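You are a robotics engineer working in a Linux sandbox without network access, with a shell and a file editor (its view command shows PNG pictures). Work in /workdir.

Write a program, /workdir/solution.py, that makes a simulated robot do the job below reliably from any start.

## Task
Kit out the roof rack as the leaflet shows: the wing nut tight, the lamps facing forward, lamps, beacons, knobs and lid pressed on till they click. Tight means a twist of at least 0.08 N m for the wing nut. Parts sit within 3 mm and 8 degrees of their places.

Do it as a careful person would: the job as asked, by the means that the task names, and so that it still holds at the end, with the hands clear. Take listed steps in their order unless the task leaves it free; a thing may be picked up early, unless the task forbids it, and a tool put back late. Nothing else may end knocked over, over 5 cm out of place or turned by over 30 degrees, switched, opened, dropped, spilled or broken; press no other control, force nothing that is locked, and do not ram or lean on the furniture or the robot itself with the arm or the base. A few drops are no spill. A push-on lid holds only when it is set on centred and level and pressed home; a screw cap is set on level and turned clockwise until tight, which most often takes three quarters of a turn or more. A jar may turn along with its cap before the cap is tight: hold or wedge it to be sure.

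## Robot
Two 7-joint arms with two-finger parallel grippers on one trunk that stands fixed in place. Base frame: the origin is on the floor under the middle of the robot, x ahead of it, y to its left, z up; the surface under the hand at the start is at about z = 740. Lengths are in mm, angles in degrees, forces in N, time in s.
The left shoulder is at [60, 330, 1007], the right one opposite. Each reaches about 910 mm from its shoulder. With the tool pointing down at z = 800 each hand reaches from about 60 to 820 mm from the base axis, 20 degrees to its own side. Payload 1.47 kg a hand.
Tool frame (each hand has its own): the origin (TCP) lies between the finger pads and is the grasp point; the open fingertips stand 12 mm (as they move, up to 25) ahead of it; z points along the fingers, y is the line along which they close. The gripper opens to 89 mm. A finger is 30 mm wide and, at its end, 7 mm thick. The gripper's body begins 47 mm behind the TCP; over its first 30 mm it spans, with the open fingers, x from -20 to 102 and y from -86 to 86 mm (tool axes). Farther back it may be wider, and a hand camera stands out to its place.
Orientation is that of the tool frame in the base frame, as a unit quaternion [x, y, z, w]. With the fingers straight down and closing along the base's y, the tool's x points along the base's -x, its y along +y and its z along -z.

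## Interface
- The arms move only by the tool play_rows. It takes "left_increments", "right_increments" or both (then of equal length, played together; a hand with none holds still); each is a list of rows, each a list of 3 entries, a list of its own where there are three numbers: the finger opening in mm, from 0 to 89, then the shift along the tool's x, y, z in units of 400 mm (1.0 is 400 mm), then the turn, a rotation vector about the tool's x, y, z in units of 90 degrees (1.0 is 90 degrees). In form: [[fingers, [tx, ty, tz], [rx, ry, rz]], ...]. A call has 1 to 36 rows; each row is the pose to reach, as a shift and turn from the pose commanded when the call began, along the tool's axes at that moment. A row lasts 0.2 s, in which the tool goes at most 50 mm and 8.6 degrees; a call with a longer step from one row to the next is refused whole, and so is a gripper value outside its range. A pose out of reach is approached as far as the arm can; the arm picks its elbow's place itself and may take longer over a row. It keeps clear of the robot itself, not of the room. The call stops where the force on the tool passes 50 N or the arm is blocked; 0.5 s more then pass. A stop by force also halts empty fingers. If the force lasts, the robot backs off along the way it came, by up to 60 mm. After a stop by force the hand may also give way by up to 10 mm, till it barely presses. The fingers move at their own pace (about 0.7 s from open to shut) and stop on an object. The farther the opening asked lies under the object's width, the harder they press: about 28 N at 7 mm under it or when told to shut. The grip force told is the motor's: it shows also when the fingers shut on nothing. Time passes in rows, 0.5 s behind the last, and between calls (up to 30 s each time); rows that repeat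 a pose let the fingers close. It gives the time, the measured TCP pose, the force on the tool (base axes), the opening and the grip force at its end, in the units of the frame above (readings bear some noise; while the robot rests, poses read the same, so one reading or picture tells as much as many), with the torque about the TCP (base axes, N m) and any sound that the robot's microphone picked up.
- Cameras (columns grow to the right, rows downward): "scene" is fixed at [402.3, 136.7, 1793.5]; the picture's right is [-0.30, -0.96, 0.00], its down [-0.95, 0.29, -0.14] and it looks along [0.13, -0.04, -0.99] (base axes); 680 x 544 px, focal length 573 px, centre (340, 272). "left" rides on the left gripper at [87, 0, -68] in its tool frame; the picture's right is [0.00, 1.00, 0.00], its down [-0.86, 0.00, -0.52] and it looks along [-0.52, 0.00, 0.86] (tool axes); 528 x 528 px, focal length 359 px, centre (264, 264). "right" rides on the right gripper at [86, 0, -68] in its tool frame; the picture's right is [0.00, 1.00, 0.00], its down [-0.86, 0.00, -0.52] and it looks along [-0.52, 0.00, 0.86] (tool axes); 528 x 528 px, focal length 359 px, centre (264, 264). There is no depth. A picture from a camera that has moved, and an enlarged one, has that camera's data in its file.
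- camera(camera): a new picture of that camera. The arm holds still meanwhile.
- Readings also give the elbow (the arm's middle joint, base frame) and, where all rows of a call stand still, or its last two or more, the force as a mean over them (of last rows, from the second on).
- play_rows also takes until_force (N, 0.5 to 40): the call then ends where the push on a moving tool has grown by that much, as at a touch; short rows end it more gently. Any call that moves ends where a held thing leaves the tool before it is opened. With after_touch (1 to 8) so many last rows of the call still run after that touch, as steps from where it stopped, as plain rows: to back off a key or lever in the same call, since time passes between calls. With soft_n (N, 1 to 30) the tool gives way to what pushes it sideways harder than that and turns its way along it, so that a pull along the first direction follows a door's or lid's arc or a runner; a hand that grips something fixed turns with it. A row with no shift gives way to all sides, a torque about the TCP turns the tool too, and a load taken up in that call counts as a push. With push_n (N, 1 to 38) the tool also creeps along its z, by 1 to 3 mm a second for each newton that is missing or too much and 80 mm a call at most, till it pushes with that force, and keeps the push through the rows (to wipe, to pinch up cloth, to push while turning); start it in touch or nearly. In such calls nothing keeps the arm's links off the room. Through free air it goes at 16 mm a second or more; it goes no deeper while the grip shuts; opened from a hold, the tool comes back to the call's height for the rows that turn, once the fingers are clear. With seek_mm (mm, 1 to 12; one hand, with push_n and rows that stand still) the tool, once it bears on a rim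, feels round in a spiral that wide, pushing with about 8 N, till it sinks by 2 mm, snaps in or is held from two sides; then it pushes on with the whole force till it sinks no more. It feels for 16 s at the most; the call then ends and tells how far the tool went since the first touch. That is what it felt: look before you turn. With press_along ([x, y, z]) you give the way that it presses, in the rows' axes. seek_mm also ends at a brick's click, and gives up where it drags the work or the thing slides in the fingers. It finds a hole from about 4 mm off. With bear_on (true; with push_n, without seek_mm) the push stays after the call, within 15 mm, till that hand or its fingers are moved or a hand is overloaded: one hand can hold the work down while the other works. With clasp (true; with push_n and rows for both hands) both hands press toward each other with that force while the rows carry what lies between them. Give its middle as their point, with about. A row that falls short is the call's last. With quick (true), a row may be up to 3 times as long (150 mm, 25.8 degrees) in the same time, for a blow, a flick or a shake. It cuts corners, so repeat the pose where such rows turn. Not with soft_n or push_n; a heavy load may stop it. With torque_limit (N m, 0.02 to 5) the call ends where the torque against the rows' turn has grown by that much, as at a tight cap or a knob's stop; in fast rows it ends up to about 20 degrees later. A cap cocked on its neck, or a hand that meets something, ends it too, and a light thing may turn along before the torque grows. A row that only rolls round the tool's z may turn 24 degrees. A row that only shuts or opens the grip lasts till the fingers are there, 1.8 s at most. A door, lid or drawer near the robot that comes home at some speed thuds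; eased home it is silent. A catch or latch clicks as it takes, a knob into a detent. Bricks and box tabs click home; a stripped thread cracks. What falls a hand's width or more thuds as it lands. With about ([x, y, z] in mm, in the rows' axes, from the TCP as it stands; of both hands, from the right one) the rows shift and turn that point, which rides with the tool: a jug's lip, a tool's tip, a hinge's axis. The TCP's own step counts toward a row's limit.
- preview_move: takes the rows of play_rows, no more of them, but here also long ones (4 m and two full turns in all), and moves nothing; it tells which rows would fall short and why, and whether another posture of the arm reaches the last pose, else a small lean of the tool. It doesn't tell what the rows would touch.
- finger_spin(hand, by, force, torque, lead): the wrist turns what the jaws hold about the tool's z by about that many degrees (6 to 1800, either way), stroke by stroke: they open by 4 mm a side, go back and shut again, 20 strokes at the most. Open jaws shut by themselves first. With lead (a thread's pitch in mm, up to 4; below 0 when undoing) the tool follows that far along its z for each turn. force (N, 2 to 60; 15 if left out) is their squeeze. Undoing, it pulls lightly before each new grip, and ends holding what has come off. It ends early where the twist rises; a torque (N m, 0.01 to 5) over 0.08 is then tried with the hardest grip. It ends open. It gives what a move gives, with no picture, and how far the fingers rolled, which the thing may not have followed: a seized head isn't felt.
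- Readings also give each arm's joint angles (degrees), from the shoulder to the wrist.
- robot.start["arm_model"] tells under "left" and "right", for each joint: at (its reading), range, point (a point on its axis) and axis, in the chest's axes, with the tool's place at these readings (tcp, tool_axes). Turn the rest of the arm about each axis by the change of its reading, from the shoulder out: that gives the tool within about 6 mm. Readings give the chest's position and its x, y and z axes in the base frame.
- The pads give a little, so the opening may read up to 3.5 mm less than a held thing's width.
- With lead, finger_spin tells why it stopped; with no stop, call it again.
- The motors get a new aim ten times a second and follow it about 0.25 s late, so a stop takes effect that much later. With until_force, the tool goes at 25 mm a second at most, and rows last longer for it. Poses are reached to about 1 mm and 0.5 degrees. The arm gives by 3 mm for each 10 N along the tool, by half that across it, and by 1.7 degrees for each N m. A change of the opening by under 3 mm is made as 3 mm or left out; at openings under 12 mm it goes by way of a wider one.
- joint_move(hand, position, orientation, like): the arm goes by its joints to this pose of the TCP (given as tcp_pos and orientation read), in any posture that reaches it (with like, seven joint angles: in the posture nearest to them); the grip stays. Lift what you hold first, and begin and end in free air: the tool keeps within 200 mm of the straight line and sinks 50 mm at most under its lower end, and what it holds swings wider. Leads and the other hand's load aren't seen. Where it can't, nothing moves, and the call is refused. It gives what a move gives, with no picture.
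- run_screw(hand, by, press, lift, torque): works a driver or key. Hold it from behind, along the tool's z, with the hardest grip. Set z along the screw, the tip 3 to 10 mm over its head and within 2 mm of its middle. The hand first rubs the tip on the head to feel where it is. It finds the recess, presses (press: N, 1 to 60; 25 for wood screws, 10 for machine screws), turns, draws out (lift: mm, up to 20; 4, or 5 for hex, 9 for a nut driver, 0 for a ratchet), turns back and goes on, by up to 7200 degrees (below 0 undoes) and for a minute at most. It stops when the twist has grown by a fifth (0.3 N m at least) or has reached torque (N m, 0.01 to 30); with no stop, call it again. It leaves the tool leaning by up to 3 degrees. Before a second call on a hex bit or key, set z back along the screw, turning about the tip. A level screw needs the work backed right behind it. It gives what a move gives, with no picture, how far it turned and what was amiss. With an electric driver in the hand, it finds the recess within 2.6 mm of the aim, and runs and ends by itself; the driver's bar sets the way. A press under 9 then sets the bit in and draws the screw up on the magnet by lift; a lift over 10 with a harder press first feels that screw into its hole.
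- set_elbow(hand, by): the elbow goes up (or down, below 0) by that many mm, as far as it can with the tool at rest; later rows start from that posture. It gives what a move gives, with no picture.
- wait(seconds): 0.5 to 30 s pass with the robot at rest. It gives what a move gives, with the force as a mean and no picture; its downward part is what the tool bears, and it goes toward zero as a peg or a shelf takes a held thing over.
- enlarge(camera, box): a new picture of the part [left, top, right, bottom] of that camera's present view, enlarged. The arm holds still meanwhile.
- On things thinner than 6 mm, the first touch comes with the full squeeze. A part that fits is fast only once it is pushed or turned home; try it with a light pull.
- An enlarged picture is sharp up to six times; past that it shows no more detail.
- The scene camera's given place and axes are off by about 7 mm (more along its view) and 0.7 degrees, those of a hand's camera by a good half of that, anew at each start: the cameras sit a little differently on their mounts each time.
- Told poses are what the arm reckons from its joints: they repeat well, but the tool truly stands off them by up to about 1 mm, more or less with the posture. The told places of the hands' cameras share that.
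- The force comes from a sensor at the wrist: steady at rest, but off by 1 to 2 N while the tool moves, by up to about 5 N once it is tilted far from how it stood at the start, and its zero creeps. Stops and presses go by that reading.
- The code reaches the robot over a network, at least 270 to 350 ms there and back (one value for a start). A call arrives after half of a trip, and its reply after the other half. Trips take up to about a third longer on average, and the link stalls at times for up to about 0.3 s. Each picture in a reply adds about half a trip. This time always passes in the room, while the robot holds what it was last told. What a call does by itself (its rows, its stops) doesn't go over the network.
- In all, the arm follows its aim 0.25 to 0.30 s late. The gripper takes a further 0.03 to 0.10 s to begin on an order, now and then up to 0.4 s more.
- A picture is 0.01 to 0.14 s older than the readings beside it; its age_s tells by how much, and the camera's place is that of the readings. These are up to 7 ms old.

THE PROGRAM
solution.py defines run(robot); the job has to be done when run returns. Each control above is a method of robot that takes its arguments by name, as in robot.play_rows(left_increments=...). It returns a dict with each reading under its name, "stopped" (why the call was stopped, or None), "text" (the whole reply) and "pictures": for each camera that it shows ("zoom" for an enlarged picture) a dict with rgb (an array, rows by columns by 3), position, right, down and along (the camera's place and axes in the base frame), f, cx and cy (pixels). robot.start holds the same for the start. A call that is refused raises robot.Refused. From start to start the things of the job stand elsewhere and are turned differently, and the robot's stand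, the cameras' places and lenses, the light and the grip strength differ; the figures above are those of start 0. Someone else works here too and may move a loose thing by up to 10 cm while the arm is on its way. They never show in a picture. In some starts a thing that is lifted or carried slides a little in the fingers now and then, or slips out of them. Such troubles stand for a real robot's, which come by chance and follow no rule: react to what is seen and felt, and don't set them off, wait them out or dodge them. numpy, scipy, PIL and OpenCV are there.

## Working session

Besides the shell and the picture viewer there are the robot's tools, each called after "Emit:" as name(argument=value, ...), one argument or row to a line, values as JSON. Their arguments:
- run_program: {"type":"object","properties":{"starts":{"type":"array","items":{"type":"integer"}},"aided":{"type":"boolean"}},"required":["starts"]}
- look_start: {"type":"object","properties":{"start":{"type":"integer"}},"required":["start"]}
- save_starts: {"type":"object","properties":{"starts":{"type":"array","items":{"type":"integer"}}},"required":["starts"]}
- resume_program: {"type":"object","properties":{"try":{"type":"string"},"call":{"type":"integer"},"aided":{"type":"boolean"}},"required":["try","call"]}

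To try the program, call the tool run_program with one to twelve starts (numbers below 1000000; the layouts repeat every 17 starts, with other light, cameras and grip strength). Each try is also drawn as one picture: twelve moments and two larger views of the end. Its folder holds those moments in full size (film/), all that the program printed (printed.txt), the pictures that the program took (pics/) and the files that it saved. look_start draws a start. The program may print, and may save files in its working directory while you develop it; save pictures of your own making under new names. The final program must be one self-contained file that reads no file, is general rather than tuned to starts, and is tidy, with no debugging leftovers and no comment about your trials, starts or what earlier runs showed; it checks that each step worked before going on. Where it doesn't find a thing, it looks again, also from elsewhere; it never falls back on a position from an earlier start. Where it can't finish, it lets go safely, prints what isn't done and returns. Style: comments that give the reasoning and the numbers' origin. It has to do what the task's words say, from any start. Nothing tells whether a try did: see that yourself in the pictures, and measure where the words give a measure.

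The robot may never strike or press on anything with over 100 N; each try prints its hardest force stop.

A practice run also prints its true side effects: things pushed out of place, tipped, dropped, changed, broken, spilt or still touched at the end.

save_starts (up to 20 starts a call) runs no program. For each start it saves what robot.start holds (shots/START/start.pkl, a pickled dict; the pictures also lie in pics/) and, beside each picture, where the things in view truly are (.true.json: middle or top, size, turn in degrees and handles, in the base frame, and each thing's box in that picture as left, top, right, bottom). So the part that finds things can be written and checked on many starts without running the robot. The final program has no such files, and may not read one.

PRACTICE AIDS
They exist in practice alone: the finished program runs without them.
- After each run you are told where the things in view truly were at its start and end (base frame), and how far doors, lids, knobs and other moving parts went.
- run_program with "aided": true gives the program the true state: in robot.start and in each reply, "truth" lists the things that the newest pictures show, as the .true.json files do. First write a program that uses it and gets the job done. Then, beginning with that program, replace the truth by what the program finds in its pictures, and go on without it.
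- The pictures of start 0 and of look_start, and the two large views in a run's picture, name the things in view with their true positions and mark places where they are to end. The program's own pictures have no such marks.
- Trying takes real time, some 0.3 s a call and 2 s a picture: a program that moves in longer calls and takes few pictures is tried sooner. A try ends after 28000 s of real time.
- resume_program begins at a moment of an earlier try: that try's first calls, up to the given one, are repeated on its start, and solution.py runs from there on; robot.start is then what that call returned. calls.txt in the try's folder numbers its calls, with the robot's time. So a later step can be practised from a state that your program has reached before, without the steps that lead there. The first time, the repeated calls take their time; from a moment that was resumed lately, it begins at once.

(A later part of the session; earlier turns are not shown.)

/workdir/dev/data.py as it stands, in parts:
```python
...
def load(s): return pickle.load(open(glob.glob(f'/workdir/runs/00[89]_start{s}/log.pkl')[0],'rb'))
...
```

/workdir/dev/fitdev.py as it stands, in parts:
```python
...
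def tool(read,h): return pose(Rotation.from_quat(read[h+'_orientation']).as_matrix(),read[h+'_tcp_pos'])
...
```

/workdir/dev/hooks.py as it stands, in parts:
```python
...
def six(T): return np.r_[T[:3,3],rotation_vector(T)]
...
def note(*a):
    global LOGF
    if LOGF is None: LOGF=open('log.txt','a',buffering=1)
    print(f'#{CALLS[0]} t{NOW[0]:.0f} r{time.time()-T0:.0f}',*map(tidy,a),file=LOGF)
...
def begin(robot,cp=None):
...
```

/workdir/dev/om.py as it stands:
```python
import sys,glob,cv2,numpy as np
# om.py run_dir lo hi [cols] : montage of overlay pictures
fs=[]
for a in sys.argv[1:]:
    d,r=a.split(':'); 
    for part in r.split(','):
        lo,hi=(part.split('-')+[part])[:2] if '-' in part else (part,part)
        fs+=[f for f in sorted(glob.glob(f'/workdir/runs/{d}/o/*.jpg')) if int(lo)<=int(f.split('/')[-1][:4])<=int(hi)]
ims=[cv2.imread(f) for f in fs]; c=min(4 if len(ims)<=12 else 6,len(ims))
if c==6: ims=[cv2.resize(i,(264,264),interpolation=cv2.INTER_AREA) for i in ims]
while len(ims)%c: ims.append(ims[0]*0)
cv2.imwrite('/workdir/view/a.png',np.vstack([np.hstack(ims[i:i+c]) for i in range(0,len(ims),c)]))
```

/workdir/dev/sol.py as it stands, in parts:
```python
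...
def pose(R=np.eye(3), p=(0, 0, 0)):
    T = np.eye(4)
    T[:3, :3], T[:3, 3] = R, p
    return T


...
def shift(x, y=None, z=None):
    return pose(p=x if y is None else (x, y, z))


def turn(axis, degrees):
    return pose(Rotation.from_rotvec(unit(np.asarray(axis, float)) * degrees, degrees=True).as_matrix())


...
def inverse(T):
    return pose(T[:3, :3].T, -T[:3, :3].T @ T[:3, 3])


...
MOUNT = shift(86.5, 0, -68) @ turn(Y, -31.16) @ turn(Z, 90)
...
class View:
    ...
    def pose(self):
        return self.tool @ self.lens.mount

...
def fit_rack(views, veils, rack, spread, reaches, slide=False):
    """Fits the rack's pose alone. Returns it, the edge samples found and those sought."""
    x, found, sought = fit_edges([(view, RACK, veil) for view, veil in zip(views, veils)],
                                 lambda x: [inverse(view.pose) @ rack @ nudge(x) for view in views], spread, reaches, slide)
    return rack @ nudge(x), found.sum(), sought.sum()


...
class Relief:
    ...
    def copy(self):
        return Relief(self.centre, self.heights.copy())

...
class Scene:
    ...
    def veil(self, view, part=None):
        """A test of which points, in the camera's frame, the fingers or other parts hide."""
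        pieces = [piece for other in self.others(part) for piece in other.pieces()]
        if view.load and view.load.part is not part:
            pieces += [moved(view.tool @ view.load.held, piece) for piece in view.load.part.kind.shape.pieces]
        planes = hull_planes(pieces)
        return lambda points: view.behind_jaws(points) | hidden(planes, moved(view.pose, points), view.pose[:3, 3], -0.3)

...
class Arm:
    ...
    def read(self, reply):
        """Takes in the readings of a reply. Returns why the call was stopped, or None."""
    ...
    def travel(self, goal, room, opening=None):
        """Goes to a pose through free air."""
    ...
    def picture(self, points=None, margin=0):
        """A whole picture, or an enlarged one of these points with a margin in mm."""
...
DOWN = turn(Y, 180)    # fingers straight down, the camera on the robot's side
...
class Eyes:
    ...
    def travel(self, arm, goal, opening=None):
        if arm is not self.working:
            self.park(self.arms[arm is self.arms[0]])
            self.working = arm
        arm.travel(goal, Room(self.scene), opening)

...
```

```bash
cd /workdir; cat > dev/lg.sh <<'EOF'
#!/bin/bash
# lg.sh run lo hi [all]
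if [ -z "$4" ]; then awk -F'[# ]' -v a=$2 -v b=$3 '$2>=a && $2<=b' /workdir/runs/$1/log.txt | grep -v '    \. ' | sed 's/ r[0-9]* / /; s/  */ /g; s/\[ /[/g' | cut -c1-${W:-200}
else awk -F'[# ]' -v a=$2 -v b=$3 '$2>=a && $2<=b' /workdir/runs/$1/log.txt | sed 's/ r[0-9]* / /; s/  */ /g; s/\[ /[/g; s/stopped in row/STOP/; s/ (\(left\|right\) hand)//; s/the force on the tool changed by as much as was asked/touch/' | cut -c1-${W:-220}; fi
EOF
chmod +x dev/lg.sh; dev/lg.sh 017_start0 40 200; grep -i "click\|sound\|heard" runs/017_start*/log.txt | cut -c1-260
```

```text
#46 t111 calibrated right 0.78 [613.89 70.98 769.33 0.01 0.07 0.06] [-3.01 4.12 -1. 0.71 -0.15 -0.22]
#46 t111 survey [('wheel', 0.81), ('cooler', 0.88), ('lid', 0.92), ('sand ladder', 0.99), ('sand ladder', 0.96), ('red can', 0.93), ('green can', 0.8), ('blue can', 0.8), ('gas bottle', 0.98), ('extin
#46 t111 === STEP 2 sand ladder
#48 t144 glance 48 [-1.34 0.98 0.11 -0.01 -0.22 0.13] 0.73 385.97
#52 t154 look sand ladder [49, 52] [546.65 284.1 761.19] tilt 0.0 yaw 0 c0.95 e0.89 ('sand ladder', [-0.3, 1.1, -0.8], 0, -90.0)
#52 t154 home? sand ladder [-119.3 264.67 -18.81 0. 0. -0.1 ]
#52 t154 move sand ladder left 10.9 30 True [546.65 284.1 784.71 -180. -0.05 0. ] [666.54 19.71 803.52 -180. -0.2 -0. ]
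#55 t165 hover sand ladder [55] [547.79 283.55 761.83] tilt 0.3 yaw -180 c0.50 e0.75 [1.14 -0.55 0.64 0.02 0.34 -0.02] ('sand ladder', [0.8, 0.6, -0.2], 0, -90.0)
#61 t176 held sand ladder [61] [667.41 20.05 811.91] tilt 0.7 yaw -180 c0.15 e0.89 [0.24 -0. -0.41 0.08 0.67 0.12] ('sand ladder', [1.4, 0.1, 0.9], 0, -90.0)
#62 t176 glance 62 [1.77 -1.12 0.18 -0.05 -0.07 -0.14] 0.72 709.44
#64 t183 high [0.06 -0.09 0.3 0.03 0.32 0.01]
#64 t183 high [0.06 -0.09 0.3 0.03 0.32 0.01]
#64 t183 mounted sand ladder False
#68 t189 glance 68 [-0.03 -0.53 -0.44 -0.42 -0.12 0.09] 0.76 923.7
#72 t197 look sand ladder [69, 72] [668.54 18.3 780.6 ] tilt 0.0 yaw -180 c0.96 e0.86 ('sand ladder', [1.5, -0.7, 0.6], 0, -90.0)
#72 t197 home? sand ladder [0.31 0.29 0.61 0. -0. -0. ]
#72 t197 === STEP 3 sand ladder
#74 t202 glance 74 [0. 0. 0. 0. 0. 0.] 0.0 0.0
#77 t208 look sand ladder [75, 77] [548.27 345.82 762.02] tilt 0.0 yaw 0 c0.96 e0.90 ('sand ladder', [1.3, 0.8, 0.0], 0, -90.0)
#77 t208 home? sand ladder [-119.49 327.98 -23.98 -0. -0. -0.07]
#77 t208 move sand ladder left 9.22 30 True [548.27 345.82 785.54 180. 0.01 0. ] [668.24 18.01 809.52 -180. -0.13 -0. ]
#79 t212 hover sand ladder [79] [548.34 345.76 762.26] tilt 0.1 yaw 180 c0.46 e0.87 [0.07 -0.06 0.24 0.05 -0.12 -0.06] ('sand ladder', [1.3, 0.8, 0.3], 0, -90.0)
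#84 t223 TROUBLE the sand ladder slipped out of the fingers
#91 t238 glance 91 [0.37 0.53 0.47 0.13 0.15 0. ] 0.8 1041.14
#95 t246 look sand ladder [92, 95] [665.92 61. 772.18] tilt 11.1 yaw 4 c0.97 e0.59 ('sand ladder', [1.9, -1.0, 0.2], 180, 94.0)
#95 t246 home? sand ladder [-2.65 43.03 -13.76 11.14 0.15 4.05]
#95 t246 TROUBLE no hand can take the sand ladder as it lies
#96 t249 === SKIPPED 3 no hand can take the sand ladder as it lies
#96 t249 === STEP 4 knob
#98 t251 glance 98 [-0.02 -0.42 0.33 -0.04 -0.03 -0.12] 0.82 228.25
#101 t258 look knob [99, 101] [500.31 231.35 754.82] tilt 1.4 yaw 2 c0.98 e0.90 ('ladder knob', [1.3, 0.3, -0.2], 0, 27.0)
#101 t258 home? knob [-132.29 213.39 -40.32 1.36 -0.03 -2.31]
#101 t258 move knob left 6.87 14.0 True [500.29 230.82 776.98 -123.97 129.14 1.47] [632.48 18.03 817.31 23.44 -178.47 0. ]
#103 t262 hover knob [103] [500.38 231.62 754.79] tilt 1.4 yaw 88 c1.00 e0.82 [0.07 0.27 -0.03 0.04 -0.01 0.07] ('ladder knob', [1.4, 0.6, -0.2], 0, 27.0)
#109 t273 slid? (0.83, 0.54, 55.54) (0.93, 0.61, 58.21)
#109 t273 held knob [109] [633.17 17.73 816.24] tilt 0.8 yaw 15 c0.83 e0.54 [-0.42 -0. -1.2 0.01 0.74 0. ] ('ladder knob', [1.2, -0.3, 0.2], 1, -45.0)
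#110 t273 glance 110 [0.21 0.21 0.44 0.13 0.01 0.07] 0.82 639.51
#112 t278 high [-0.78 0.06 5.78 0.03 0.16 0.02]
#113 t278 slid? (0.87, 0.58, 49.24) (0.88, 0.6, 49.05)
#113 t278 held knob [113] [633.22 18.39 802.74] tilt 1.6 yaw 15 c0.87 e0.58 [-0.49 0.06 -0.91 0.04 1.54 0. ] ('ladder knob', [1.2, 0.4, 0.7], 1, -45.0)
#113 t278 high [0.3 0.04 7.28 -0.03 1.63 0.1 ]
#114 t282 high [-1.08 0.65 2.1 -0.17 1.37 0.01]
#115 t284 high [-0.8 0.33 1.8 -0.3 1.28 0.13]
#116 t286 high [1.58 0.07 -6.79 -0.46 0.95 0.12]
#117 t289 high [1.75 -0.08 -6.89 -0.46 0.95 0.12]
#117 t289 mounted knob False
#121 t295 glance 121 [0.05 -0.05 0.29 0.08 0.13 -0. ] 0.81 1107.51
#124 t301 look knob [122, 124] [635.87 19.25 792.03] tilt 2.2 yaw 15 c1.00 e0.74 ('ladder knob', [4.9, 1.2, -5.0], 0, -37.0)
#124 t301 home? knob [3.27 1.13 -3.11 1.03 -2. -5.56]
#124 t301 move knob left 5.59 14.0 True [635.13 18.91 812.68 -37.7 173.76 0.74] [632.81 18.22 815.81 23.56 -178.45 0. ]
#126 t310 hover knob [126] [636.45 19.71 792.09] tilt 2.3 yaw 25 c1.01 e0.70 [0.59 0.46 0.06 -0.01 -0.04 0.14] ('ladder knob', [5.5, 1.7, -4.9], 0, -37.0)
#132 t319 held knob [132] [632.55 18.41 816.62] tilt 1.3 yaw 15 c0.99 e0.81 [-0.48 -0.06 -1.96 0.01 -1.11 0. ] ('ladder knob', [5.5, 1.4, -3.4], 2, -51.0)
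#133 t319 glance 133 [-0.12 0.01 0.38 0.13 0. -0.02] 0.82 631.66
#135 t325 high [-0.07 -0.38 3.69 0.03 0.05 -0.07]
#135 t325 high [-0.07 -0.38 3.69 0.03 0.05 -0.07]
#136 t327 high [0.39 -1.21 3.29 -0.24 -0.26 -0.07]
#137 t329 high [-0.12 -1.38 -5.71 -0.26 -0.38 0.04]
#138 t332 high [0.28 -1.57 -5.9 -0.07 -0.75 0.04]
#138 t332 mounted knob False
#142 t337 glance 142 [0.65 -0.1 0.27 0.1 0.11 0.02] 0.81 1107.94
#145 t344 look knob [143, 145] none 
#169 t394 glance 169 [-2. 0.51 -0.62 -0.06 -0.08 0.03] 0.7 1391.24
#172 t400 look knob [170, 172] [659.68 -3.27 779.09] tilt 37.6 yaw -12 c0.44 e0.31 ('sand ladder', [-7.3, -22.3, -0.9], 0, -90.0)
#172 t400 home? knob [31.89 -20.89 -14.78 10.18 -36.18 1.39]
#172 t400 TROUBLE no hand can take the knob as it lies
#173 t406 === SKIPPED 4 no hand can take the knob as it lies
runs/017_start4/log.txt:#133 t336 r426    . l [784.3  37.1 816.1] tilt [23.3 -6.4] gap 15.9 F [-0.1 -0.3  0.8] M [0.05, -0.07, 0.01] stopped in row 2 (left hand): it sank and bears again, or is held from two sides the left tool went since the first touch: [-0.
```

```bash
cd /workdir; dev/lg.sh 017_start0 80 85 a; dev/lg.sh 017_start0 105 119 a; W=420 dev/lg.sh 017_start4 131 137 a;  dev/lg.sh 017_start4 47 131 | grep -v glance; python3 dev/om.py 017_start0:92-95,103-145,170-172
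```

```text
#80 t215 . l [547.8 345.4 800. ] tilt [0.2 -0.2] gap 37.2 F [-0.4 -0.3 -0.1] M [0.06, -0.05, 0.01] 
#81 t217 . l [548.1 345.7 785.4] tilt [0.2 -0.2] gap 37.2 F [-0.4 -0.4 0. ] M [0.06, -0.05, 0.0] 
#82 t219 . l [548. 345.3 785.6] tilt [0.3 -0. ] gap 30.0 F [-0.4 0.1 0. ] M [-0.01, -0.06, 0.0] 
#83 t220 . l [547.6 344.8 800.4] tilt [0.3 -0. ] gap 30.0 F [-0.4 -0.4 -0.3] M [0.06, -0.06, 0.0] 
#84 t223 . l [665.7 16.6 834.1] tilt [0.2 0.2] gap 22.0 F [0. -0.1 -0.9] M [0.03, 0.01, 0.01] STOP 10: the held thing left the tool 
#84 t223 TROUBLE the sand ladder slipped out of the fingers
#85 t225 . l [665.8 16.4 864.8] tilt [0.3 0.1] gap 22.0 F [-0.1 -0.2 -0.4] M [0.03, -0.01, 0.0] 
#105 t267 . l [500.1 230.3 775.7] tilt [0.1 1.2] gap 20.8 F [-0.1 -0.3 -0.1] M [0.05, -0.02, 0.01] 
#106 t268 . l [500.1 230.2 775.8] tilt [0.3 1.2] gap 14.0 F [-0.1 0. 0.1] M [0.02, -0.02, 0.01] 
#107 t269 . l [499.6 230.6 795.5] tilt [0.3 1.2] gap 14.0 F [-0.1 -0.6 -0.2] M [0.11, -0.03, 0.0] 
#108 t273 . l [632.5 17.9 836.9] tilt [-0.1 -0.1] gap 14.0 F [-0.1 -0.5 0.2] M [0.1, -0.03, 0.0] 
#109 t273 slid? (0.83, 0.54, 55.54) (0.93, 0.61, 58.21)
#109 t273 held knob [109] [633.17 17.73 816.24] tilt 0.8 yaw 15 c0.83 e0.54 [-0.42 -0. -1.2 0.01 0.74 0. ] ('ladder knob', [1.2, -0.3, 0.2], 1, -45.0)
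#110 t273 glance 110 [0.21 0.21 0.44 0.13 0.01 0.07] 0.82 639.51
#111 t276 . l [631.2 18.1 830.4] tilt [0.6 0.2] gap 14.0 F [-0.1 -0.4 0. ] M [0.07, 0.0, 0.01] 
#112 t278 . l [631.4 17.9 822.2] tilt [0.6 0.2] gap 14.0 F [-0.6 -0.3 -0.4] M [0.08, -0.03, 0.01] STOP 7: touch 
#112 t278 high [-0.78 0.06 5.78 0.03 0.16 0.02]
#113 t278 slid? (0.87, 0.58, 49.24) (0.88, 0.6, 49.05)
#113 t278 held knob [113] [633.22 18.39 802.74] tilt 1.6 yaw 15 c0.87 e0.58 [-0.49 0.06 -0.91 0.04 1.54 0. ] ('ladder knob', [1.2, 0.4, 0.7], 1, -45.0)
#113 t278 high [0.3 0.04 7.28 -0.03 1.63 0.1 ]
#114 t282 . l [630.5 18.3 817.6] tilt [0.9 0.1] gap 14.0 F [-0.7 -0.6 1.9] M [0.13, -0.05, 0.01] STOP 2: it sank and bears again, or is held from two sides the left tool went since the first touch: [-1.2, 0.3, -5.0]
#114 t282 high [-1.08 0.65 2.1 -0.17 1.37 0.01]
#115 t284 . l [630.8 18.1 817.3] tilt [1. 0.] gap 14.0 F [-5.3 2.2 9.9] M [0.16, 0.02, 0.01] 
#115 t284 high [-0.8 0.33 1.8 -0.3 1.28 0.13]
#116 t286 . l [633. 18.5 808.7] tilt [1.4 -0. ] gap 13.6 F [-4.3 3.4 14.7] M [0.16, 0.09, 0.0] 
#116 t286 high [1.58 0.07 -6.79 -0.46 0.95 0.12]
#117 t289 . l [633.2 18.4 808.6] tilt [1.4 -0. ] gap 13.6 F [-14.8 9.4 33.6] M [0.28, 0.4, -0.01] 
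#117 t289 high [1.75 -0.08 -6.89 -0.46 0.95 0.12]
#117 t289 mounted knob False
#118 t291 . l [633.1 18.3 809. ] tilt [1.4 -0. ] gap 18.4 F [0. -0.6 0.6] M [0.07, 0.03, 0.02] 
#119 t292 . l [632.2 18.1 808.6] tilt [1. 0.] gap 18.4 F [1.7 -0.3 2.8] M [0.11, 0.06, 0.0] 
#131 t332 . l [784.7 36.8 821.1] tilt [22.8 -6.3] gap 15.9 F [-0.5 -0.4 -0.3] M [0.07, -0.04, 0.04] STOP 6: touch 
#131 t332 high [-0.12 -0.42 4.62 -0. -0.28 -0.1 ]
#132 t332 slid? (-0.03, 0.73, 24.77) (-0.03, 0.74, 24.65)
#132 t332 held beacon [132] [782.98 36.62 800.21] tilt 0.3 yaw 165 c-0.03 e0.73 [0.29 0.07 -0.13 0.05 -0.12 0.02] ('beacon', [1.0, -1.4, 1.2], 1, -126.0)
#132 t332 high [-0.74 0.11 5.48 -0.04 -0.35 -0.11]
#133 t336 . l [784.3 37.1 816.1] tilt [23.3 -6.4] gap 15.9 F [-0.1 -0.3 0.8] M [0.05, -0.07, 0.01] STOP 2: it sank and bears again, or is held from two sides the left tool went since the first touch: [-0.7, 0.5, -5.7] / heard: snap
#133 t336 high [-0.17 -0.6 -0.16 -0.13 0.17 -0.1 ]
#134 t338 . l [784.4 37. 816. ] tilt [23.4 -6.5] gap 15.9 F [-5.9 2.1 10.3] M [0.09, 0.15, 0.0] 
#134 t338 high [-0.37 -0.49 -0.26 -0.06 0.32 -0.24]
#135 t340 . l [785.6 36.7 812.8] tilt [23.7 -6.5] gap 15.9 F [-8.8 2.8 18.4] M [0.2, 0.21, 0.04] 
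#135 t340 high [-1.79 -0.6 -3.47 -0.22 0.64 -0.21]
#136 t342 . l [790.5 36.7 809.9] tilt [24.9 -6.5] gap 15.9 F [-1.7 2.9 29.8] M [0.21, 0.13, 0.05] 
#136 t342 high [-7.25 -2.04 -6.4 -0.5 1.92 -0.19]
#136 t342 mounted beacon False
#137 t344 . l [789.2 36.1 812.8] tilt [25. -6.2] gap 20.0 F [-0.1 0.1 0. ] M [-0.01, -0.03, 0.0] 
#53 t150 look wheel [50, 53] [767.57 282.71 762.39] tilt 12.8 yaw 3 c0.96 e0.61 ('spare wheel', [0.6, -1.3, 0.4], 13, 16.0)
#53 t150 home? wheel [45.17 282.5 -22.51 -12.78 -0.05 0.45]
#53 t150 move wheel left 10.59 84 True [767.06 282.56 770.36 141.12 109.99 6.41] [720.95 -1.73 793.02 159.82 -66.23 21.04]
#55 t156 hover wheel [55] [767.36 283.36 762.16] tilt 12.7 yaw -105 c0.95 e0.59 [-0.21 0.65 -0.23 0.08 0.01 0.07] ('spare wheel', [0.4, -0.6, 0.2], 13, 16.0)
#61 t168 slid? (0.94, 0.53, 288.84) (1.06, 0.62, 333.44)
#61 t168 held wheel [61] [722.99 -4.07 840.29] tilt 0.6 yaw 135 c1.06 e0.62 [0.88 -0.01 -1.46 -0.04 -0.75 0.03] ('spare wheel', [-0.0, -1.1, 1.3], 0, -104.0)
#64 t177 high [0. -0. -3. -0. -0. -0.]
#64 t177 high [0. -0. -3. -0. -0. -0.]
#64 t177 mounted wheel False
#72 t192 look wheel [69, 72] [722.04 -4.19 784.09] tilt 0.0 yaw 136 c0.78 e0.48 ('spare wheel', [0.0, -1.2, 0.1], 0, -104.0)
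#72 t192 home? wheel [-0.13 -0.38 -1.19 0. 0. 0.81]
#72 t192 === STEP 1 wing nut
#78 t204 look wing nut [75, 78] [829.7 191.11 749.53] tilt 69.7 yaw -86 c0.55 e0.78 ('wing nut', [0.7, -0.9, 0.5], 71, -85.0)
#78 t204 home? wing nut [114.74 195.6 -53.38 56.66 -50.63 -75.06]
#78 t204 TROUBLE no hand can take the wing nut as it lies
#79 t211 === SKIPPED 1 no hand can take the wing nut as it lies
#79 t211 === STEP 6 beacon
#84 t222 look beacon [82, 84] [509.39 -155.11 756.91] tilt 92.5 yaw -68 c0.99 e0.90 ('beacon', [0.4, -1.1, -0.1], 93, -54.0)
#84 t222 home? beacon [-279.26 -183.33 -25.8 77.66 50.22 4.47]
#84 t222 move beacon left 46.95 15.5 False [505.9 -150.25 780.77 -159.13 81.64 3.41] [522.88 108.89 780.76 -90. -155.88 -0. ]
#86 t228 hover beacon [86] [508.99 -155.08 756.93] tilt 92.5 yaw -54 c1.00 e0.90 [-0.4 0.04 0.03 0.02 0.02 0.25] ('beacon', [-0.0, -1.1, -0.1], 93, -54.0)
#92 t242 held beacon [92] [519.02 115.12 780.71] tilt 90.2 yaw 112 c0.76 e0.75 [-0.32 -0.04 0.81 0. 0.05 -0.09] ('beacon', [0.0, -0.9, 0.7], 91, 156.0)
#94 t247 set down [0.37 0.3 -0.18]
#101 t257 look beacon [99, 101] [519.82 115.22 757. ] tilt 91.7 yaw 119 c0.99 e0.86 ('beacon', [0.8, -0.8, -0.0], 93, 120.0)
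#101 t257 home? beacon [-256.73 69.25 -25.85 -79.55 -45.66 -0.23]
#101 t257 move beacon right 32.68 15.5 False [514.06 125.3 778.32 85.17 146.71 -8.75] [502.33 124.79 775.51 129.42 -34.68 92.32]
#104 t270 hover beacon [104] [519.65 117.1 756.94] tilt 91.8 yaw 120 c0.84 e0.87 [-0.17 1.88 -0.06 -0.07 -0.04 0.23] ('beacon', [0.7, 1.1, -0.1], 93, 120.0)
#110 t284 held beacon [110] [519.33 114.76 786.2 ] tilt 9.5 yaw 150 c0.49 e0.84 [-0.6 0.07 0.43 0.04 -0.7 0.24] ('beacon', [0.3, -0.2, -0.8], 10, 151.0)
#112 t289 set down [-0.45 -0.19 0.14]
#119 t302 look beacon [117, 119] [517.14 116.81 760.03] tilt 0.0 yaw 5 c0.98 e0.88 ('beacon', [0.1, 0.8, 0.0], 0, 150.0)
#119 t302 home? beacon [-265.22 81.45 -34.15 0. 0. 5.24]
#119 t302 move beacon left 14.82 15.5 True [516.88 115.29 783.12 102.68 -121.83 22.76] [783.88 35.04 817.26 171.17 -22.51 37.95]
#122 t315 hover beacon [122] [517.34 114.9 760.06] tilt 0.0 yaw 80 c0.96 e0.90 [0.19 -1.91 0.04 0.01 -0.01 -0.01] ('beacon', [0.3, -1.1, 0.1], 0, 150.0)
#128 t327 slid? (0.05, 0.73, 30.33) (0.05, 0.74, 31.34)
#128 t327 held beacon [128] [780.69 34.39 813.07] tilt 0.5 yaw 165 c0.05 e0.73 [0.14 0.03 -1.39 0.12 0.36 0.05] ('beacon', [0.7, -1.6, 1.1], 1, -126.0)
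#131 t332 high [-0.12 -0.42 4.62 -0. -0.28 -0.1 ]
```

View /workdir/view/a.png

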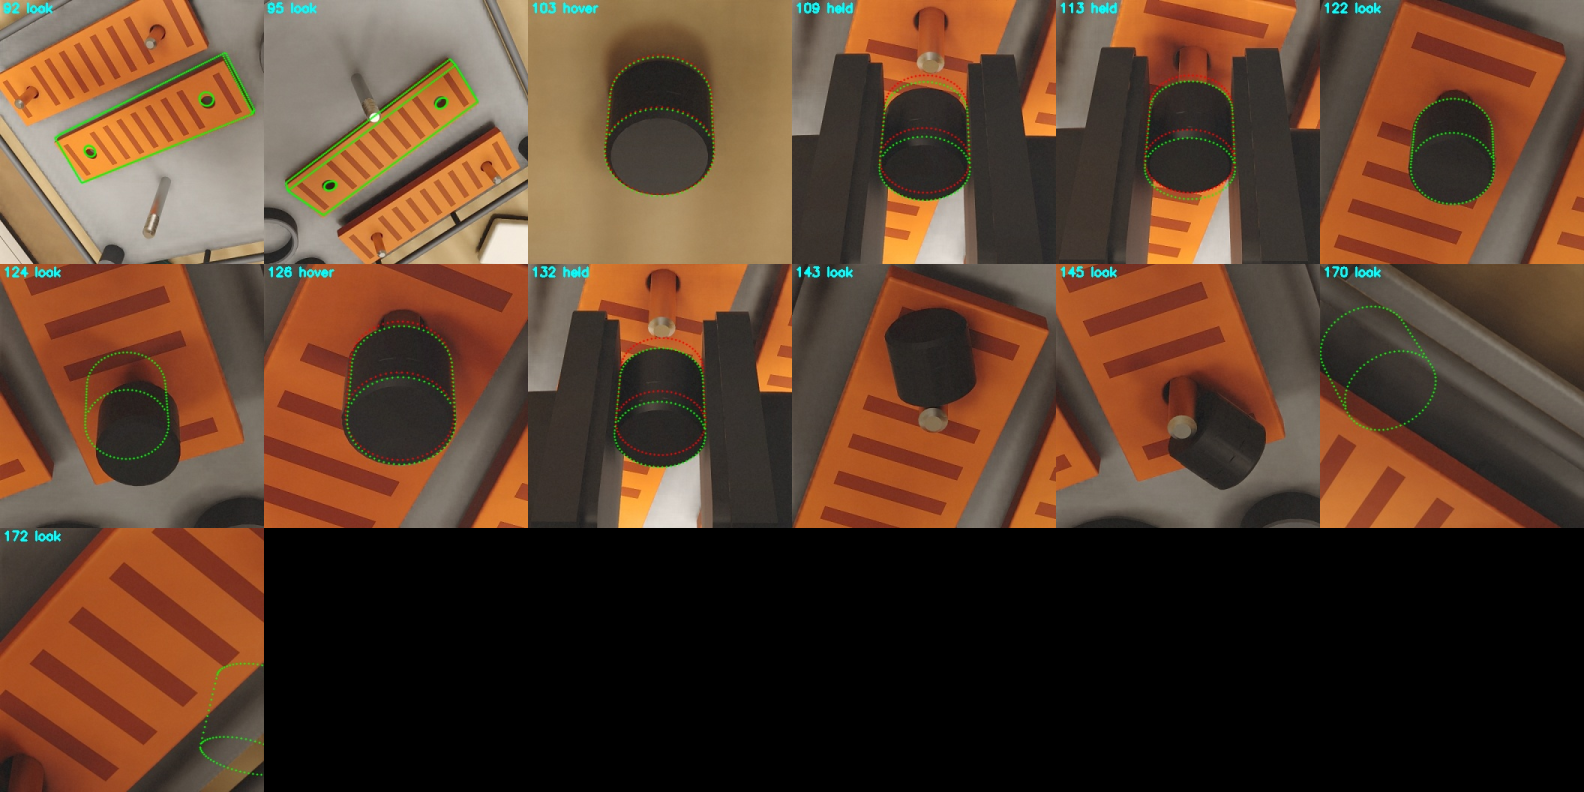

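```bash
cd /workdir; W=170 dev/lg.sh 017_start2 47 200 | grep -v "glance\|home?" | sed 's/(.model //'; W=170 dev/lg.sh 017_start1 47 115 | grep -v "glance\|home?"| sed 's/(.model //'; python3 dev/om.py 017_start1:86-105 017_start2:75-125
```

```text
#50 t134 look cooler [48, 50] [598.08 -228.23 761.58] tilt 0.0 yaw 81 c0.81 e0.92 cooler', [0.1, -0.2, -0.4], 0, 81.0)
#50 t134 move cooler right 7.23 36 True [598.08 -228.23 782.43 116.85 -136.92 0. ] [532.03 11.52 803.85 127.29 -127.27 0. ]
#52 t139 hover cooler [52] [597.98 -227.89 761.55] tilt 0.2 yaw 81 c0.97 e0.94 [-0.1 0.33 -0.02 0.16 -0.06 0.02] cooler', [-0.0, 0.1, -0.4], 0, 81.0)
#58 t150 held cooler [58] [532.34 11.03 800.03] tilt 0.4 yaw 90 c0.79 e0.90 [0.45 -0.02 0.1 -0.18 0.14 -0.02] cooler', [0.3, -1.0, 0.0], 0, 90.0)
#61 t155 high [0.36 -0.12 5.7 -0.31 0.14 0.3 ]
#62 t155 held cooler [62] [532.59 12.22 787.43] tilt 0.2 yaw 90 c0.78 e0.84 [-0.21 0.06 0.16 -0.1 -0.16 0.16] cooler', [0.6, -0.8, -0.6], 0, 90.0)
#62 t155 high [0.56 -0.68 4.99 -0.2 0.01 0.09]
#63 t158 high [0.26 1.12 -0.17 0.03 -0.1 -0.5 ]
#63 t158 mounted cooler False
#70 t169 look cooler [68, 70] [531.48 11.72 781.95] tilt 0.0 yaw 90 c0.94 e0.88 cooler', [0.5, -0.3, -0.1], 0, 90.0)
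#70 t169 === STEP 9 lid
#76 t183 look lid [73, 76] [379.62 -261.18 750.53] tilt 22.3 yaw 78 c0.61 e0.62 ('cooler lid', [-0.4, -0.2, -0.5], 18, 78.0)
#76 t183 move lid left 9.15 55 True [370.66 -260.81 772.41 18.22 156.7 2.32] [531.35 11.68 818.74 0.16 -180. 0. ]
#78 t187 hover lid [78] [378.79 -261.32 750.66] tilt 23.0 yaw 78 c0.78 e0.56 [-0.83 -0.14 0.13 -0.15 -0.73 0.42] ('cooler lid', [-1.2, -0.3, -0.3], 18, 78.0)
#84 t198 slid? (-0.72, 0.62, -91.45) (-0.37, 0.49, -70.13)
#84 t198 held lid [84] [526.94 12.51 804.35] tilt 7.5 yaw 90 c-0.37 e0.49 [3.51 0.17 8.61 -0.25 -7.37 0.52] ('cooler lid', [-5.1, -0.5, -8.6], 4, 90.0)
#87 t204 high [0.67 -1.2 -0.92 -0.14 -0.01 -0.24]
#87 t204 high [0.67 -1.2 -0.92 -0.14 -0.01 -0.24]
#88 t206 high [-0.05 -3.74 -2.31 -0.83 -0.02 -0.12]
#89 t208 high [-0.25 -6.97 -3.45 -1.18 -0.02 -0.12]
#90 t211 high [-0.02 -7.95 -10.46 -1.29 0.19 0.12]
#90 t211 mounted lid False
#97 t222 look lid [95, 97] none 
#107 t245 look lid [105, 107] [529.58 -1.95 778.65] tilt 19.0 yaw 74 c0.04 e0.30 cooler', [-1.4, -13.9, -6.4], 12, 90.0)
#112 t255 look lid [110, 112] [540.53 -8.54 778.65] tilt 8.8 yaw 91 c0.20 e0.45 cooler', [9.5, -20.5, -6.3], 12, 90.0)
#134 t296 look lid [132, 134] [541.92 16.83 787.41] tilt 28.7 yaw 91 c0.08 e0.73 cooler', [10.9, 4.8, 2.4], 12, 90.0)
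#134 t296 TROUBLE no hand can take the lid as it lies
#135 t299 === SKIPPED 9 no hand can take the lid as it lies
#135 t299 === STEP 10 extinguisher
#140 t307 look extinguisher [138, 140] [474.05 -144.41 770.83] tilt 0.0 yaw 113 c0.94 e0.78 fire extinguisher', [0.0, -0.4, -1.2], 0, 113.0)
#140 t307 move extinguisher left 6.48 15 True [474.05 -144.41 785.06 149.89 -99.67 0. ] [531.37 -88.43 806.57 -127.14 -127.41 -0. ]
#143 t321 hover extinguisher [143] [473.52 -143.63 770.93] tilt 0.2 yaw 113 c1.00 e0.85 [-0.52 0.78 0.1 -0.2 -0.11 -0.24] fire extinguisher', [-0.5, 0.4, -1.1], 0
#149 t336 held extinguisher [149] [531.62 -88.9 814.41] tilt 0.9 yaw -90 c0.61 e0.71 [-0.24 0.06 -1.69 0.23 0.79 -0.04] fire extinguisher', [-0.4, -2.9, 0.4], 0, 
#152 t342 high [0.26 -0.42 -1.38 -0.15 -0.1 0.13]
#152 t342 high [0.26 -0.42 -1.38 -0.15 -0.1 0.13]
#152 t342 mounted extinguisher False
#159 t353 look extinguisher [157, 159] [531.15 -88.98 792.65] tilt 0.0 yaw -89 c0.77 e0.75 fire extinguisher', [0.1, -1.0, 0.7], 0, -89.0)
#159 t353 === STEP 11 gas bottle
#164 t366 look gas bottle [162, 164] [718.17 -203.8 773.01] tilt 0.0 yaw -8 c0.85 e0.81 gas bottle', [0.2, -0.8, 1.0], 0, -154.0)
#164 t366 move gas bottle right 6.62 27.5 True [718.17 -203.8 787.15 -170.28 58.35 0. ] [531.23 -49.17 807.39 90.1 -155.83 0. ]
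#167 t379 hover gas bottle [167] [718.45 -203.21 772.77] tilt 0.8 yaw 142 c0.92 e0.70 [0.28 0.59 -0.24 0.47 0.67 -0.02] gas bottle', [0.4, -0.2, 0.8], 0, -154.0)
#173 t393 held gas bottle [173] [531.22 -49.04 812.63] tilt 0.9 yaw 60 c0.61 e0.79 [-0.57 -0.04 0.57 -0.32 -0.54 -0. ] gas bottle', [0.2, -0.0, -1.4], 1, 124.0)
#176 t399 high [-0. 0. -3. 0. 0. -0.]
#176 t399 high [-0. 0. -3. 0. 0. -0.]
#176 t399 mounted gas bottle False
#183 t411 look gas bottle [181, 183] [531.45 -48.33 791.62] tilt 0.0 yaw -1 c0.88 e0.77 gas bottle', [0.4, -0.3, -0.4], 0, 124.0)
#51 t98 calibrated right 0.81 [564.93 -30.87 769.01 -0.14 0.03 0.01] [1.31 0.93 1.52 -0.6 0.52 -0.19]
#51 t98 survey [('wheel', 0.83), ('cooler', 0.9), ('lid', 0.96), ('sand ladder', 0.98), ('sand ladder', 0.98), ('red can', 0.9), ('green can', 0.66), ('blue can', 0.81), 
#51 t98 === STEP 12 red can
#56 t136 look red can [54, 56] [782.05 -314.12 761.9 ] tilt 0.0 yaw -55 c0.99 e0.71 jerry can', [0.1, -1.1, -1.1], 0, -55.0)
#56 t136 move red can right 10.98 35.0 True [779. -316.25 779.66 -168.32 -52.76 -14.73] [474.65 19.19 810.91 179.31 -0.04 15.69]
#58 t140 hover red can [58] [782. -314.09 761.79] tilt 0.1 yaw -55 c0.99 e0.72 [-0.05 0.03 -0.11 -0.05 -0.07 -0.2 ] jerry can', [-0.0, -1.1, -1.2], 0, -55.0)
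#66 t158 held red can [66] [477.84 18.08 811.15] tilt 1.3 yaw -90 c0.89 e0.76 [-0.35 0.04 0.24 -0.06 1.31 -0.09] jerry can', [-0.2, -0.9, -0.8], 0, -90.0)
#69 t163 high [-0.95 -0.25 5.5 0.03 -0.31 0.2 ]
#70 t163 held red can [70] [478.86 20.12 797.79] tilt 0.6 yaw -90 c0.90 e0.74 [-0.18 0.01 -0.03 0.08 0.37 -0.15] jerry can', [-0.1, -0.9, -1.2], 1, -90.0)
#70 t163 high [-0.52 0.3 5.02 0.52 -0.2 0.27]
#71 t181 high [-3.84 -3.34 -1.2 0.17 0.57 0.07]
#71 t181 mounted red can False
#77 t191 wide [-4.1 1.95 -0.45 -0.02 -0.21 -0.93] 0.81 1155.64
#82 t199 look red can [78, 82] [475.64 22.6 791.18] tilt 0.0 yaw -90 c0.97 e0.64 jerry can', [0.6, -1.4, -0.8], 0, -90.0)
#82 t199 === STEP 15 lamp
#87 t209 look lamp [85, 87] [371.58 -97.27 746.65] tilt 90.0 yaw -131 c0.69 e0.69 gas bottle', [-34.4, 95.7, -25.4], 0, 123.0)
#87 t209 move lamp left 40.85 21.5 False [365.94 -93.03 768.37 -170.74 56.99 -0. ] [627.96 163.02 778.51 -90. -155.88 -0. ]
#92 t233 hover lamp [92] none 
#92 t233 TROUBLE the lamp is no longer where it was
#98 t242 look lamp [96, 98] none 
#107 t260 look lamp [105, 107] [370.63 -97.2 748.57] tilt 90.0 yaw -113 c0.86 e0.78 gas bottle', [-35.4, 95.8, -23.4], 0, 123.0)
#107 t260 move lamp left 39.93 21.5 False [365.01 -92.95 768.79 -170.68 57.18 -0. ] [627.96 163.02 777.01 -90. -155.88 -0. ]
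#109 t280 hover lamp [109] none 
#109 t280 TROUBLE the lamp is no longer where it was
#115 t289 look lamp [113, 115] [370.76 -97.27 748.73] tilt 90.0 yaw -119 c0.86 e0.77 gas bottle', [-35.2, 95.7, -23.3], 0, 123.0)
#115 t289 move lamp left 39.89 21.5 False [365.13 -93.02 768.96 -170.7 57.12 -0. ] [627.96 163.02 777.01 -90. -155.88 -0. ]
```

View /workdir/view/a.png

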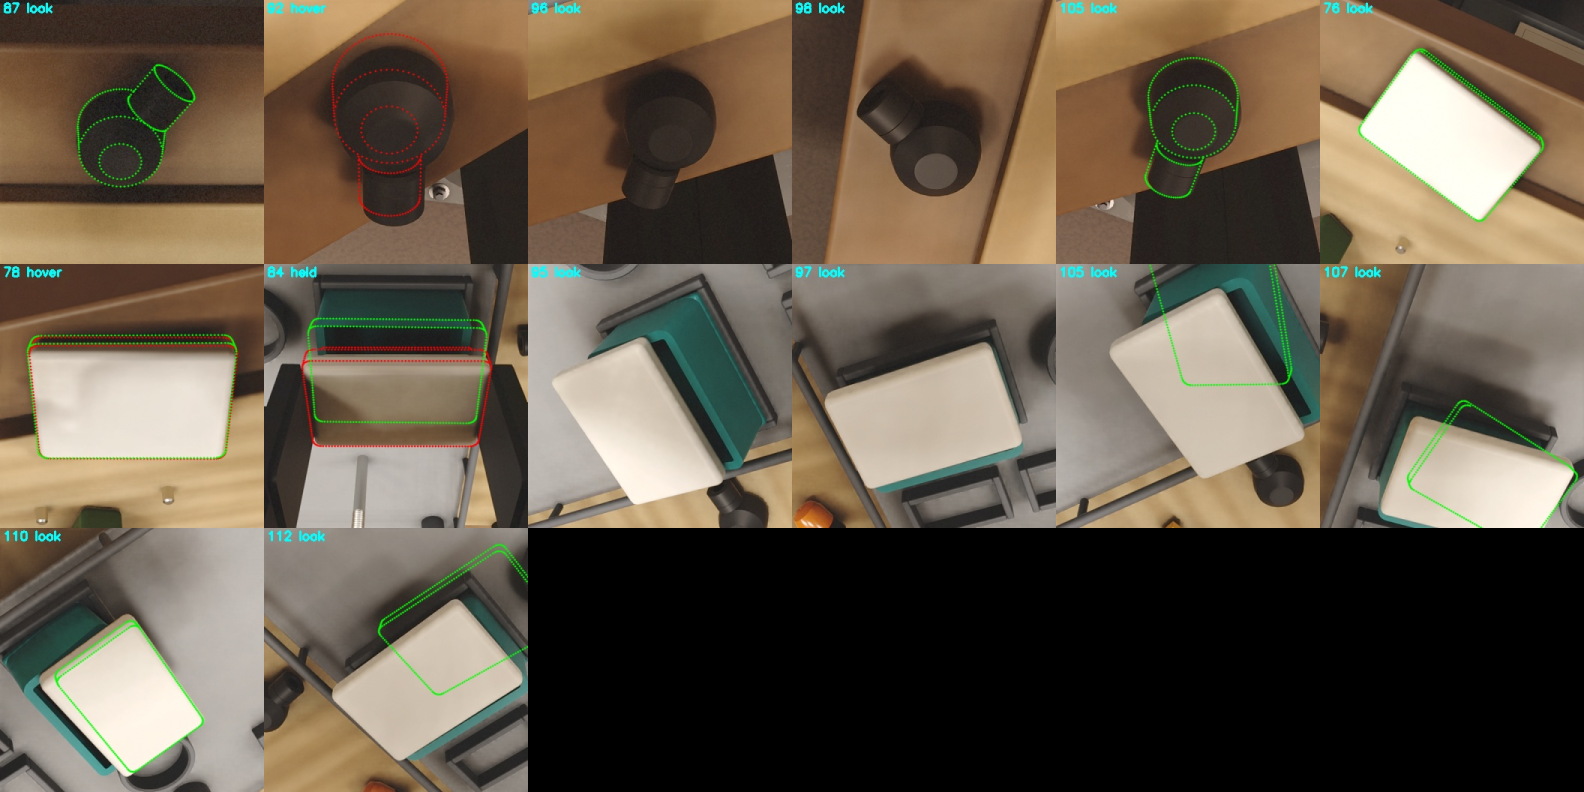

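```bash
cd /workdir
cat > solution.py <<'EOF'
exec(open('/workdir/dev/sol.py').read()); exec(open('/workdir/dev/hooks.py').read())
def trace(*a): pass
def run(robot):
    job=begin(robot,'/workdir/runs/012_start0/cp_wheel.pkl')
    arm=job.arms[0]; sc=job.scene; R=arm.robot
    T=shift(560,90,830)@turn(Z,90)@DOWN
    job.eyes.travel(arm,T,44)
    def state(tag,cmd):
        a=arm.tool.copy()
        v=arm.picture()
        rack=fit_rack([v],[sc.veil(v)],sc.rack,[1.5,1.5,.6,.1,.1,.5],(2.5,1.2,.7))[0]
        arm.read(R.wait(seconds=1)); b=arm.tool
        true=sc.rack@inverse(rack)@v.tool
        note(tag,'read',a[:3,3]-cmd,'pic',v.tool[:3,3]-cmd,'later',b[:3,3]-cmd,'true',true[:3,3]-cmd)
    cmd=T[:3,3].copy(); state('start',cmd)
    for d,n,o in [((0,0,-10),2,{}),((0,0,10),2,{}),((0,0,-10),2,dict(until_force=4)),((0,0,10),2,{}),((0,0,-10),5,dict(until_force=4)),((.7,0,0),1,{}),((-.7,0,0),1,{}),((0,.7,0),1,{}),((0,-.7,0),1,{}),((3,0,0),1,{}),((-3,0,0),1,{}),((0,0,10),2,{}),((0,0,0),2,{})]:
        v=T[:3,:3].T@np.array(d,float)
        arm.read(R.play_rows(left_increments=[[44,list(v*(k+1)/n/400),[0,0,0]] for k in range(n)],**o)); cmd=cmd+d
        state(f'{d} {n} {len(o)}',cmd)
EOF
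```

```text
(no output)
```

Emit:
resume_program(
  try="012_start0",
  call=72,
)

```text
start 0: the program ran to its end; ended at 244 s after 42 calls; force stops 0; side effects: none; picture: runs/018_start0/film.png
truly, at the start (base frame, mm): model jerry can middle [422.0, -47.0, 763.0], turned 66.0 degrees; model jerry can middle [532.0, -260.0, 763.0], turned -6.0 degrees; model jerry can middle [589.0, -71.0, 772.0], turned 72.0 degrees; model cooler middle [736.0, 189.0, 762.0], turned -156.0 degrees; model gas bottle middle [688.0, -161.0, 772.0], turned 32.0 degrees; model fire extinguisher middle [786.0, 24.0, 763.0], turned -174.0 degrees; spare wheel middle [780.0, 351.0, 762.0], turned -158.0 degrees; sand ladder middle [547.0, 345.0, 762.0], turned -90.0 degrees; sand ladder middle [547.0, 283.0, 762.0], turned -90.0 degrees; cooler lid middle [698.0, -84.0, 755.0], turned -47.0 degrees; wing nut middle [463.0, 354.0, 755.0], turned 106.0 degrees; ladder knob middle [415.0, 66.0, 746.0], turned 115.0 degrees; ladder knob middle [499.0, 231.0, 755.0], turned 27.0 degrees; beacon middle [468.0, -67.0, 757.0], turned -149.0 degrees; beacon middle [453.0, 267.0, 757.0], turned -132.0 degrees; spot lamp middle [432.0, -100.0, 748.0], turned -164.0 degrees
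truly, at the end (base frame, mm): model jerry can middle [422.0, -47.0, 763.0], turned 66.0 degrees; model jerry can middle [532.0, -260.0, 763.0], turned -6.0 degrees; model jerry can middle [589.0, -71.0, 772.0], turned 72.0 degrees; model cooler middle [736.0, 189.0, 762.0], turned -156.0 degrees; model gas bottle middle [688.0, -161.0, 772.0], turned 32.0 degrees; model fire extinguisher middle [786.0, 24.0, 763.0], turned -174.0 degrees; spare wheel middle [672.0, 98.0, 784.0], turned -98.0 degrees; sand ladder middle [547.0, 345.0, 762.0], turned -90.0 degrees; sand ladder middle [547.0, 283.0, 762.0], turned -90.0 degrees; cooler lid middle [698.0, -84.0, 755.0], turned -47.0 degrees; wing nut middle [463.0, 354.0, 755.0], turned 106.0 degrees; ladder knob middle [415.0, 66.0, 746.0], turned 115.0 degrees; beacon middle [468.0, -67.0, 757.0], turned -149.0 degrees; beacon middle [453.0, 267.0, 757.0], turned -132.0 degrees; spot lamp middle [432.0, -100.0, 748.0], turned -164.0 degrees; spot lamp middle [712.0, -205.0, 757.0], turned -8.0 degrees
```

```bash
cd /workdir; dev/lg.sh 018_start0 0 200;  dev/lg.sh 017_start0 102 105 a
```

```text
#75 t0 start read [0. 0. 0.] pic [-0.29 -0.51 0.19] later [-1. -0.4 -0.1] true [-0.95 -0.09 -0.19]
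#78 t0 (0, 0, -10) 2 0 read [-1.7 0.1 -0.2] pic [-0.74 -0.19 0.52] later [-1.5 0. 0.2] true [-1.5 0.4 0.02]
#81 t0 (0, 0, 10) 2 0 read [-0.7 -0.1 0.2] pic [-0.15 -0.09 0.21] later [-0.8 -0.2 -0.2] true [-0.58 0.15 -0.13]
#84 t0 (0, 0, -10) 2 1 read [-0.9 -0.1 -0.1] pic [-0.14 -0.19 0.12] later [-0.5 -0.3 -0.2] true [-0.66 0.13 -0.24]
#87 t0 (0, 0, 10) 2 0 read [-0.8 0. 0.3] pic [-0.21 -0.09 0.51] later [-0.8 0. -0.1] true [-0.65 0.22 -0. ]
#90 t0 (0, 0, -10) 5 1 read [-0.6 -0.4 -0.5] pic [-0.07 -0.39 0.01] later [-0.6 -0.5 -0.3] true [-0.55 0.06 -0.38]
#93 t0 (0.7, 0, 0) 1 0 read [-1.3 -0.5 -0.3] pic [-0.75 -0.4 0.11] later [-1.3 -0.5 -0.3] true [-1.26 0.08 -0.26]
#96 t0 (-0.7, 0, 0) 1 0 read [-0.6 -0.5 -0.3] pic [-0.05 -0.4 0.11] later [-0.6 -0.5 -0.3] true [-0.56 0.06 -0.27]
#99 t0 (0, 0.7, 0) 1 0 read [-1.4 0.3 -0.3] pic [-0.73 -0.01 0.09] later [-1.3 0.1 -0.2] true [-1.26 0.63 -0.21]
#102 t0 (0, -0.7, 0) 1 0 read [-1.7 -0.2 -0.3] pic [-1.1 0.01 0.22] later [-1.7 0. -0.3] true [-1.54 0.35 -0.29]
#105 t0 (3, 0, 0) 1 0 read [-1. -0.1 0. ] pic [-0.3 -0.1 0.31] later [-1. 0. -0.1] true [-0.95 0.32 -0.05]
#108 t0 (-3, 0, 0) 1 0 read [-0.6 -0.3 -0.4] pic [-0.16 -0.5 0.11] later [-0.5 -0.4 -0.3] true [-0.6 0.06 -0.17]
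#111 t0 (0, 0, 10) 2 0 read [-0.7 -0.1 0.3] pic [-0.21 -0.39 0.41] later [-0.8 0. 0. ] true [-0.75 0.16 0.03]
#114 t0 (0, 0, 0) 2 0 read [-0.8 0. 0. ] pic [-0.21 -0.39 0.32] later [-0.8 0. 0. ] true [-0.77 0.19 -0.14]
#102 t262 . l [499.5 231.6 806.4] tilt [-0.1 1.8] gap 88.8 F [-0.2 -0.4 -0.1] M [0.07, -0.03, 0.01] 
#103 t262 hover knob [103] [500.38 231.62 754.79] tilt 1.4 yaw 88 c1.00 e0.82 [0.07 0.27 -0.03 0.04 -0.01 0.07] ('ladder knob', [1.4, 0.6, -0.2], 0, 27.0)
#104 t265 . l [499.6 230.7 795.8] tilt [0.3 1.2] gap 20.8 F [-0.5 -0.7 0.2] M [0.12, -0.08, 0.01] 
#105 t267 . l [500.1 230.3 775.7] tilt [0.1 1.2] gap 20.8 F [-0.1 -0.3 -0.1] M [0.05, -0.02, 0.01] 
```

```bash
cd /workdir; cat > /tmp/t3.py <<'EOF'
import sys; sys.path.insert(0,'/workdir/dev')
from rv import *
for s in range(0,8):
    st=pickle.load(open(f'/workdir/shots/{s}/start.pkl','rb'))
    out=[]
    for side in 'left','right':
        p=st['pictures'][side]; T=pose(Rotation.from_quat(st[side+'_orientation']).as_matrix(),st[side+'_tcp_pos'])
        C=pose(Rotation.from_matrix(np.array([p[k] for k in('right','down','along')]).T).as_matrix(),p['position'])
        out.append(six(inverse(T)@C@inverse(MOUNT)))
    print(s,*out, st['pictures']['left']['position'])
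print(st['text'][:300]); print(st.keys())
EOF
python3 /tmp/t3.py
```

```text
0 [-0.55  0.27 -0.4  -0.01 -0.02 -0.04] [-0.1   0.32  0.61 -0.03  0.    0.06] [ 347.1  165.  1113.8]
1 [ 0.74 -0.23 -0.61 -0.02 -0.14 -0.04] [-0.23 -0.56  0.53 -0.06 -0.11 -0.  ] [ 296.3   77.3 1174.1]
2 [ 0.12 -0.83 -0.58 -0.01  0.02 -0.04] [-0.27 -0.34  0.47 -0.   -0.   -0.04] [ 349.8  152.9 1123.6]
3 [-0.42  0.22 -0.4   0.1  -0.05  0.07] [-0.05  0.08  0.9   0.13 -0.02  0.  ] [ 290.   110.3 1136. ]
4 [-0.27 -0.56 -0.39  0.01  0.06  0.04] [-0.46  0.16  0.42 -0.06  0.06  0.06] [ 425.5   93.8 1068.9]
5 [ 0.56  0.49 -0.72  0.12  0.05  0.03] [ 0.46 -0.41  0.67  0.12  0.05 -0.02] [ 338.4  183.5 1138.6]
6 [ 0.9  -0.03 -0.4  -0.02  0.   -0.03] [ 0.65 -0.64  0.33 -0.01  0.07 -0.04] [ 290.3  104.  1142.5]
7 [-0.66 -0.47 -0.54 -0.    0.04  0.1 ] [-0.16  0.45  0.56 -0.04  0.04  0.09] [ 292.4  103.  1132.3]
t: 0.0
left_tcp_pos: [378.2, 103.5, 1063.7]
left_orientation: [-0.001, 1.0, 0.0, 0.0]
left_contact_force: [0.0, 0.0, 0.0]
left_wrist_torque: [0.0, 0.0, 0.0]
left_finger_gap: 88.8
left_gripper_force: 0.0
left_joint angles: [38.8, -17.2, -2.8, 118.6, -0.9, 78.6, -143.7]
left_elbow: [32.9, 354.9, 1301.
dict_keys(['stopped', 'text', 't', 'left_tcp_pos', 'left_orientation', 'left_contact_force', 'left_wrist_torque', 'left_finger_gap', 'left_gripper_force', 'left_joint angles', 'left_elbow', 'right_tcp_pos', 'right_orientation', 'right_contact_force', 'right_wrist_torque', 'right_finger_gap', 'right_gripper_force', 'right_joint angles', 'right_elbow', 'chest position', 'chest axes', 'pictures', 'arm_model'])
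```

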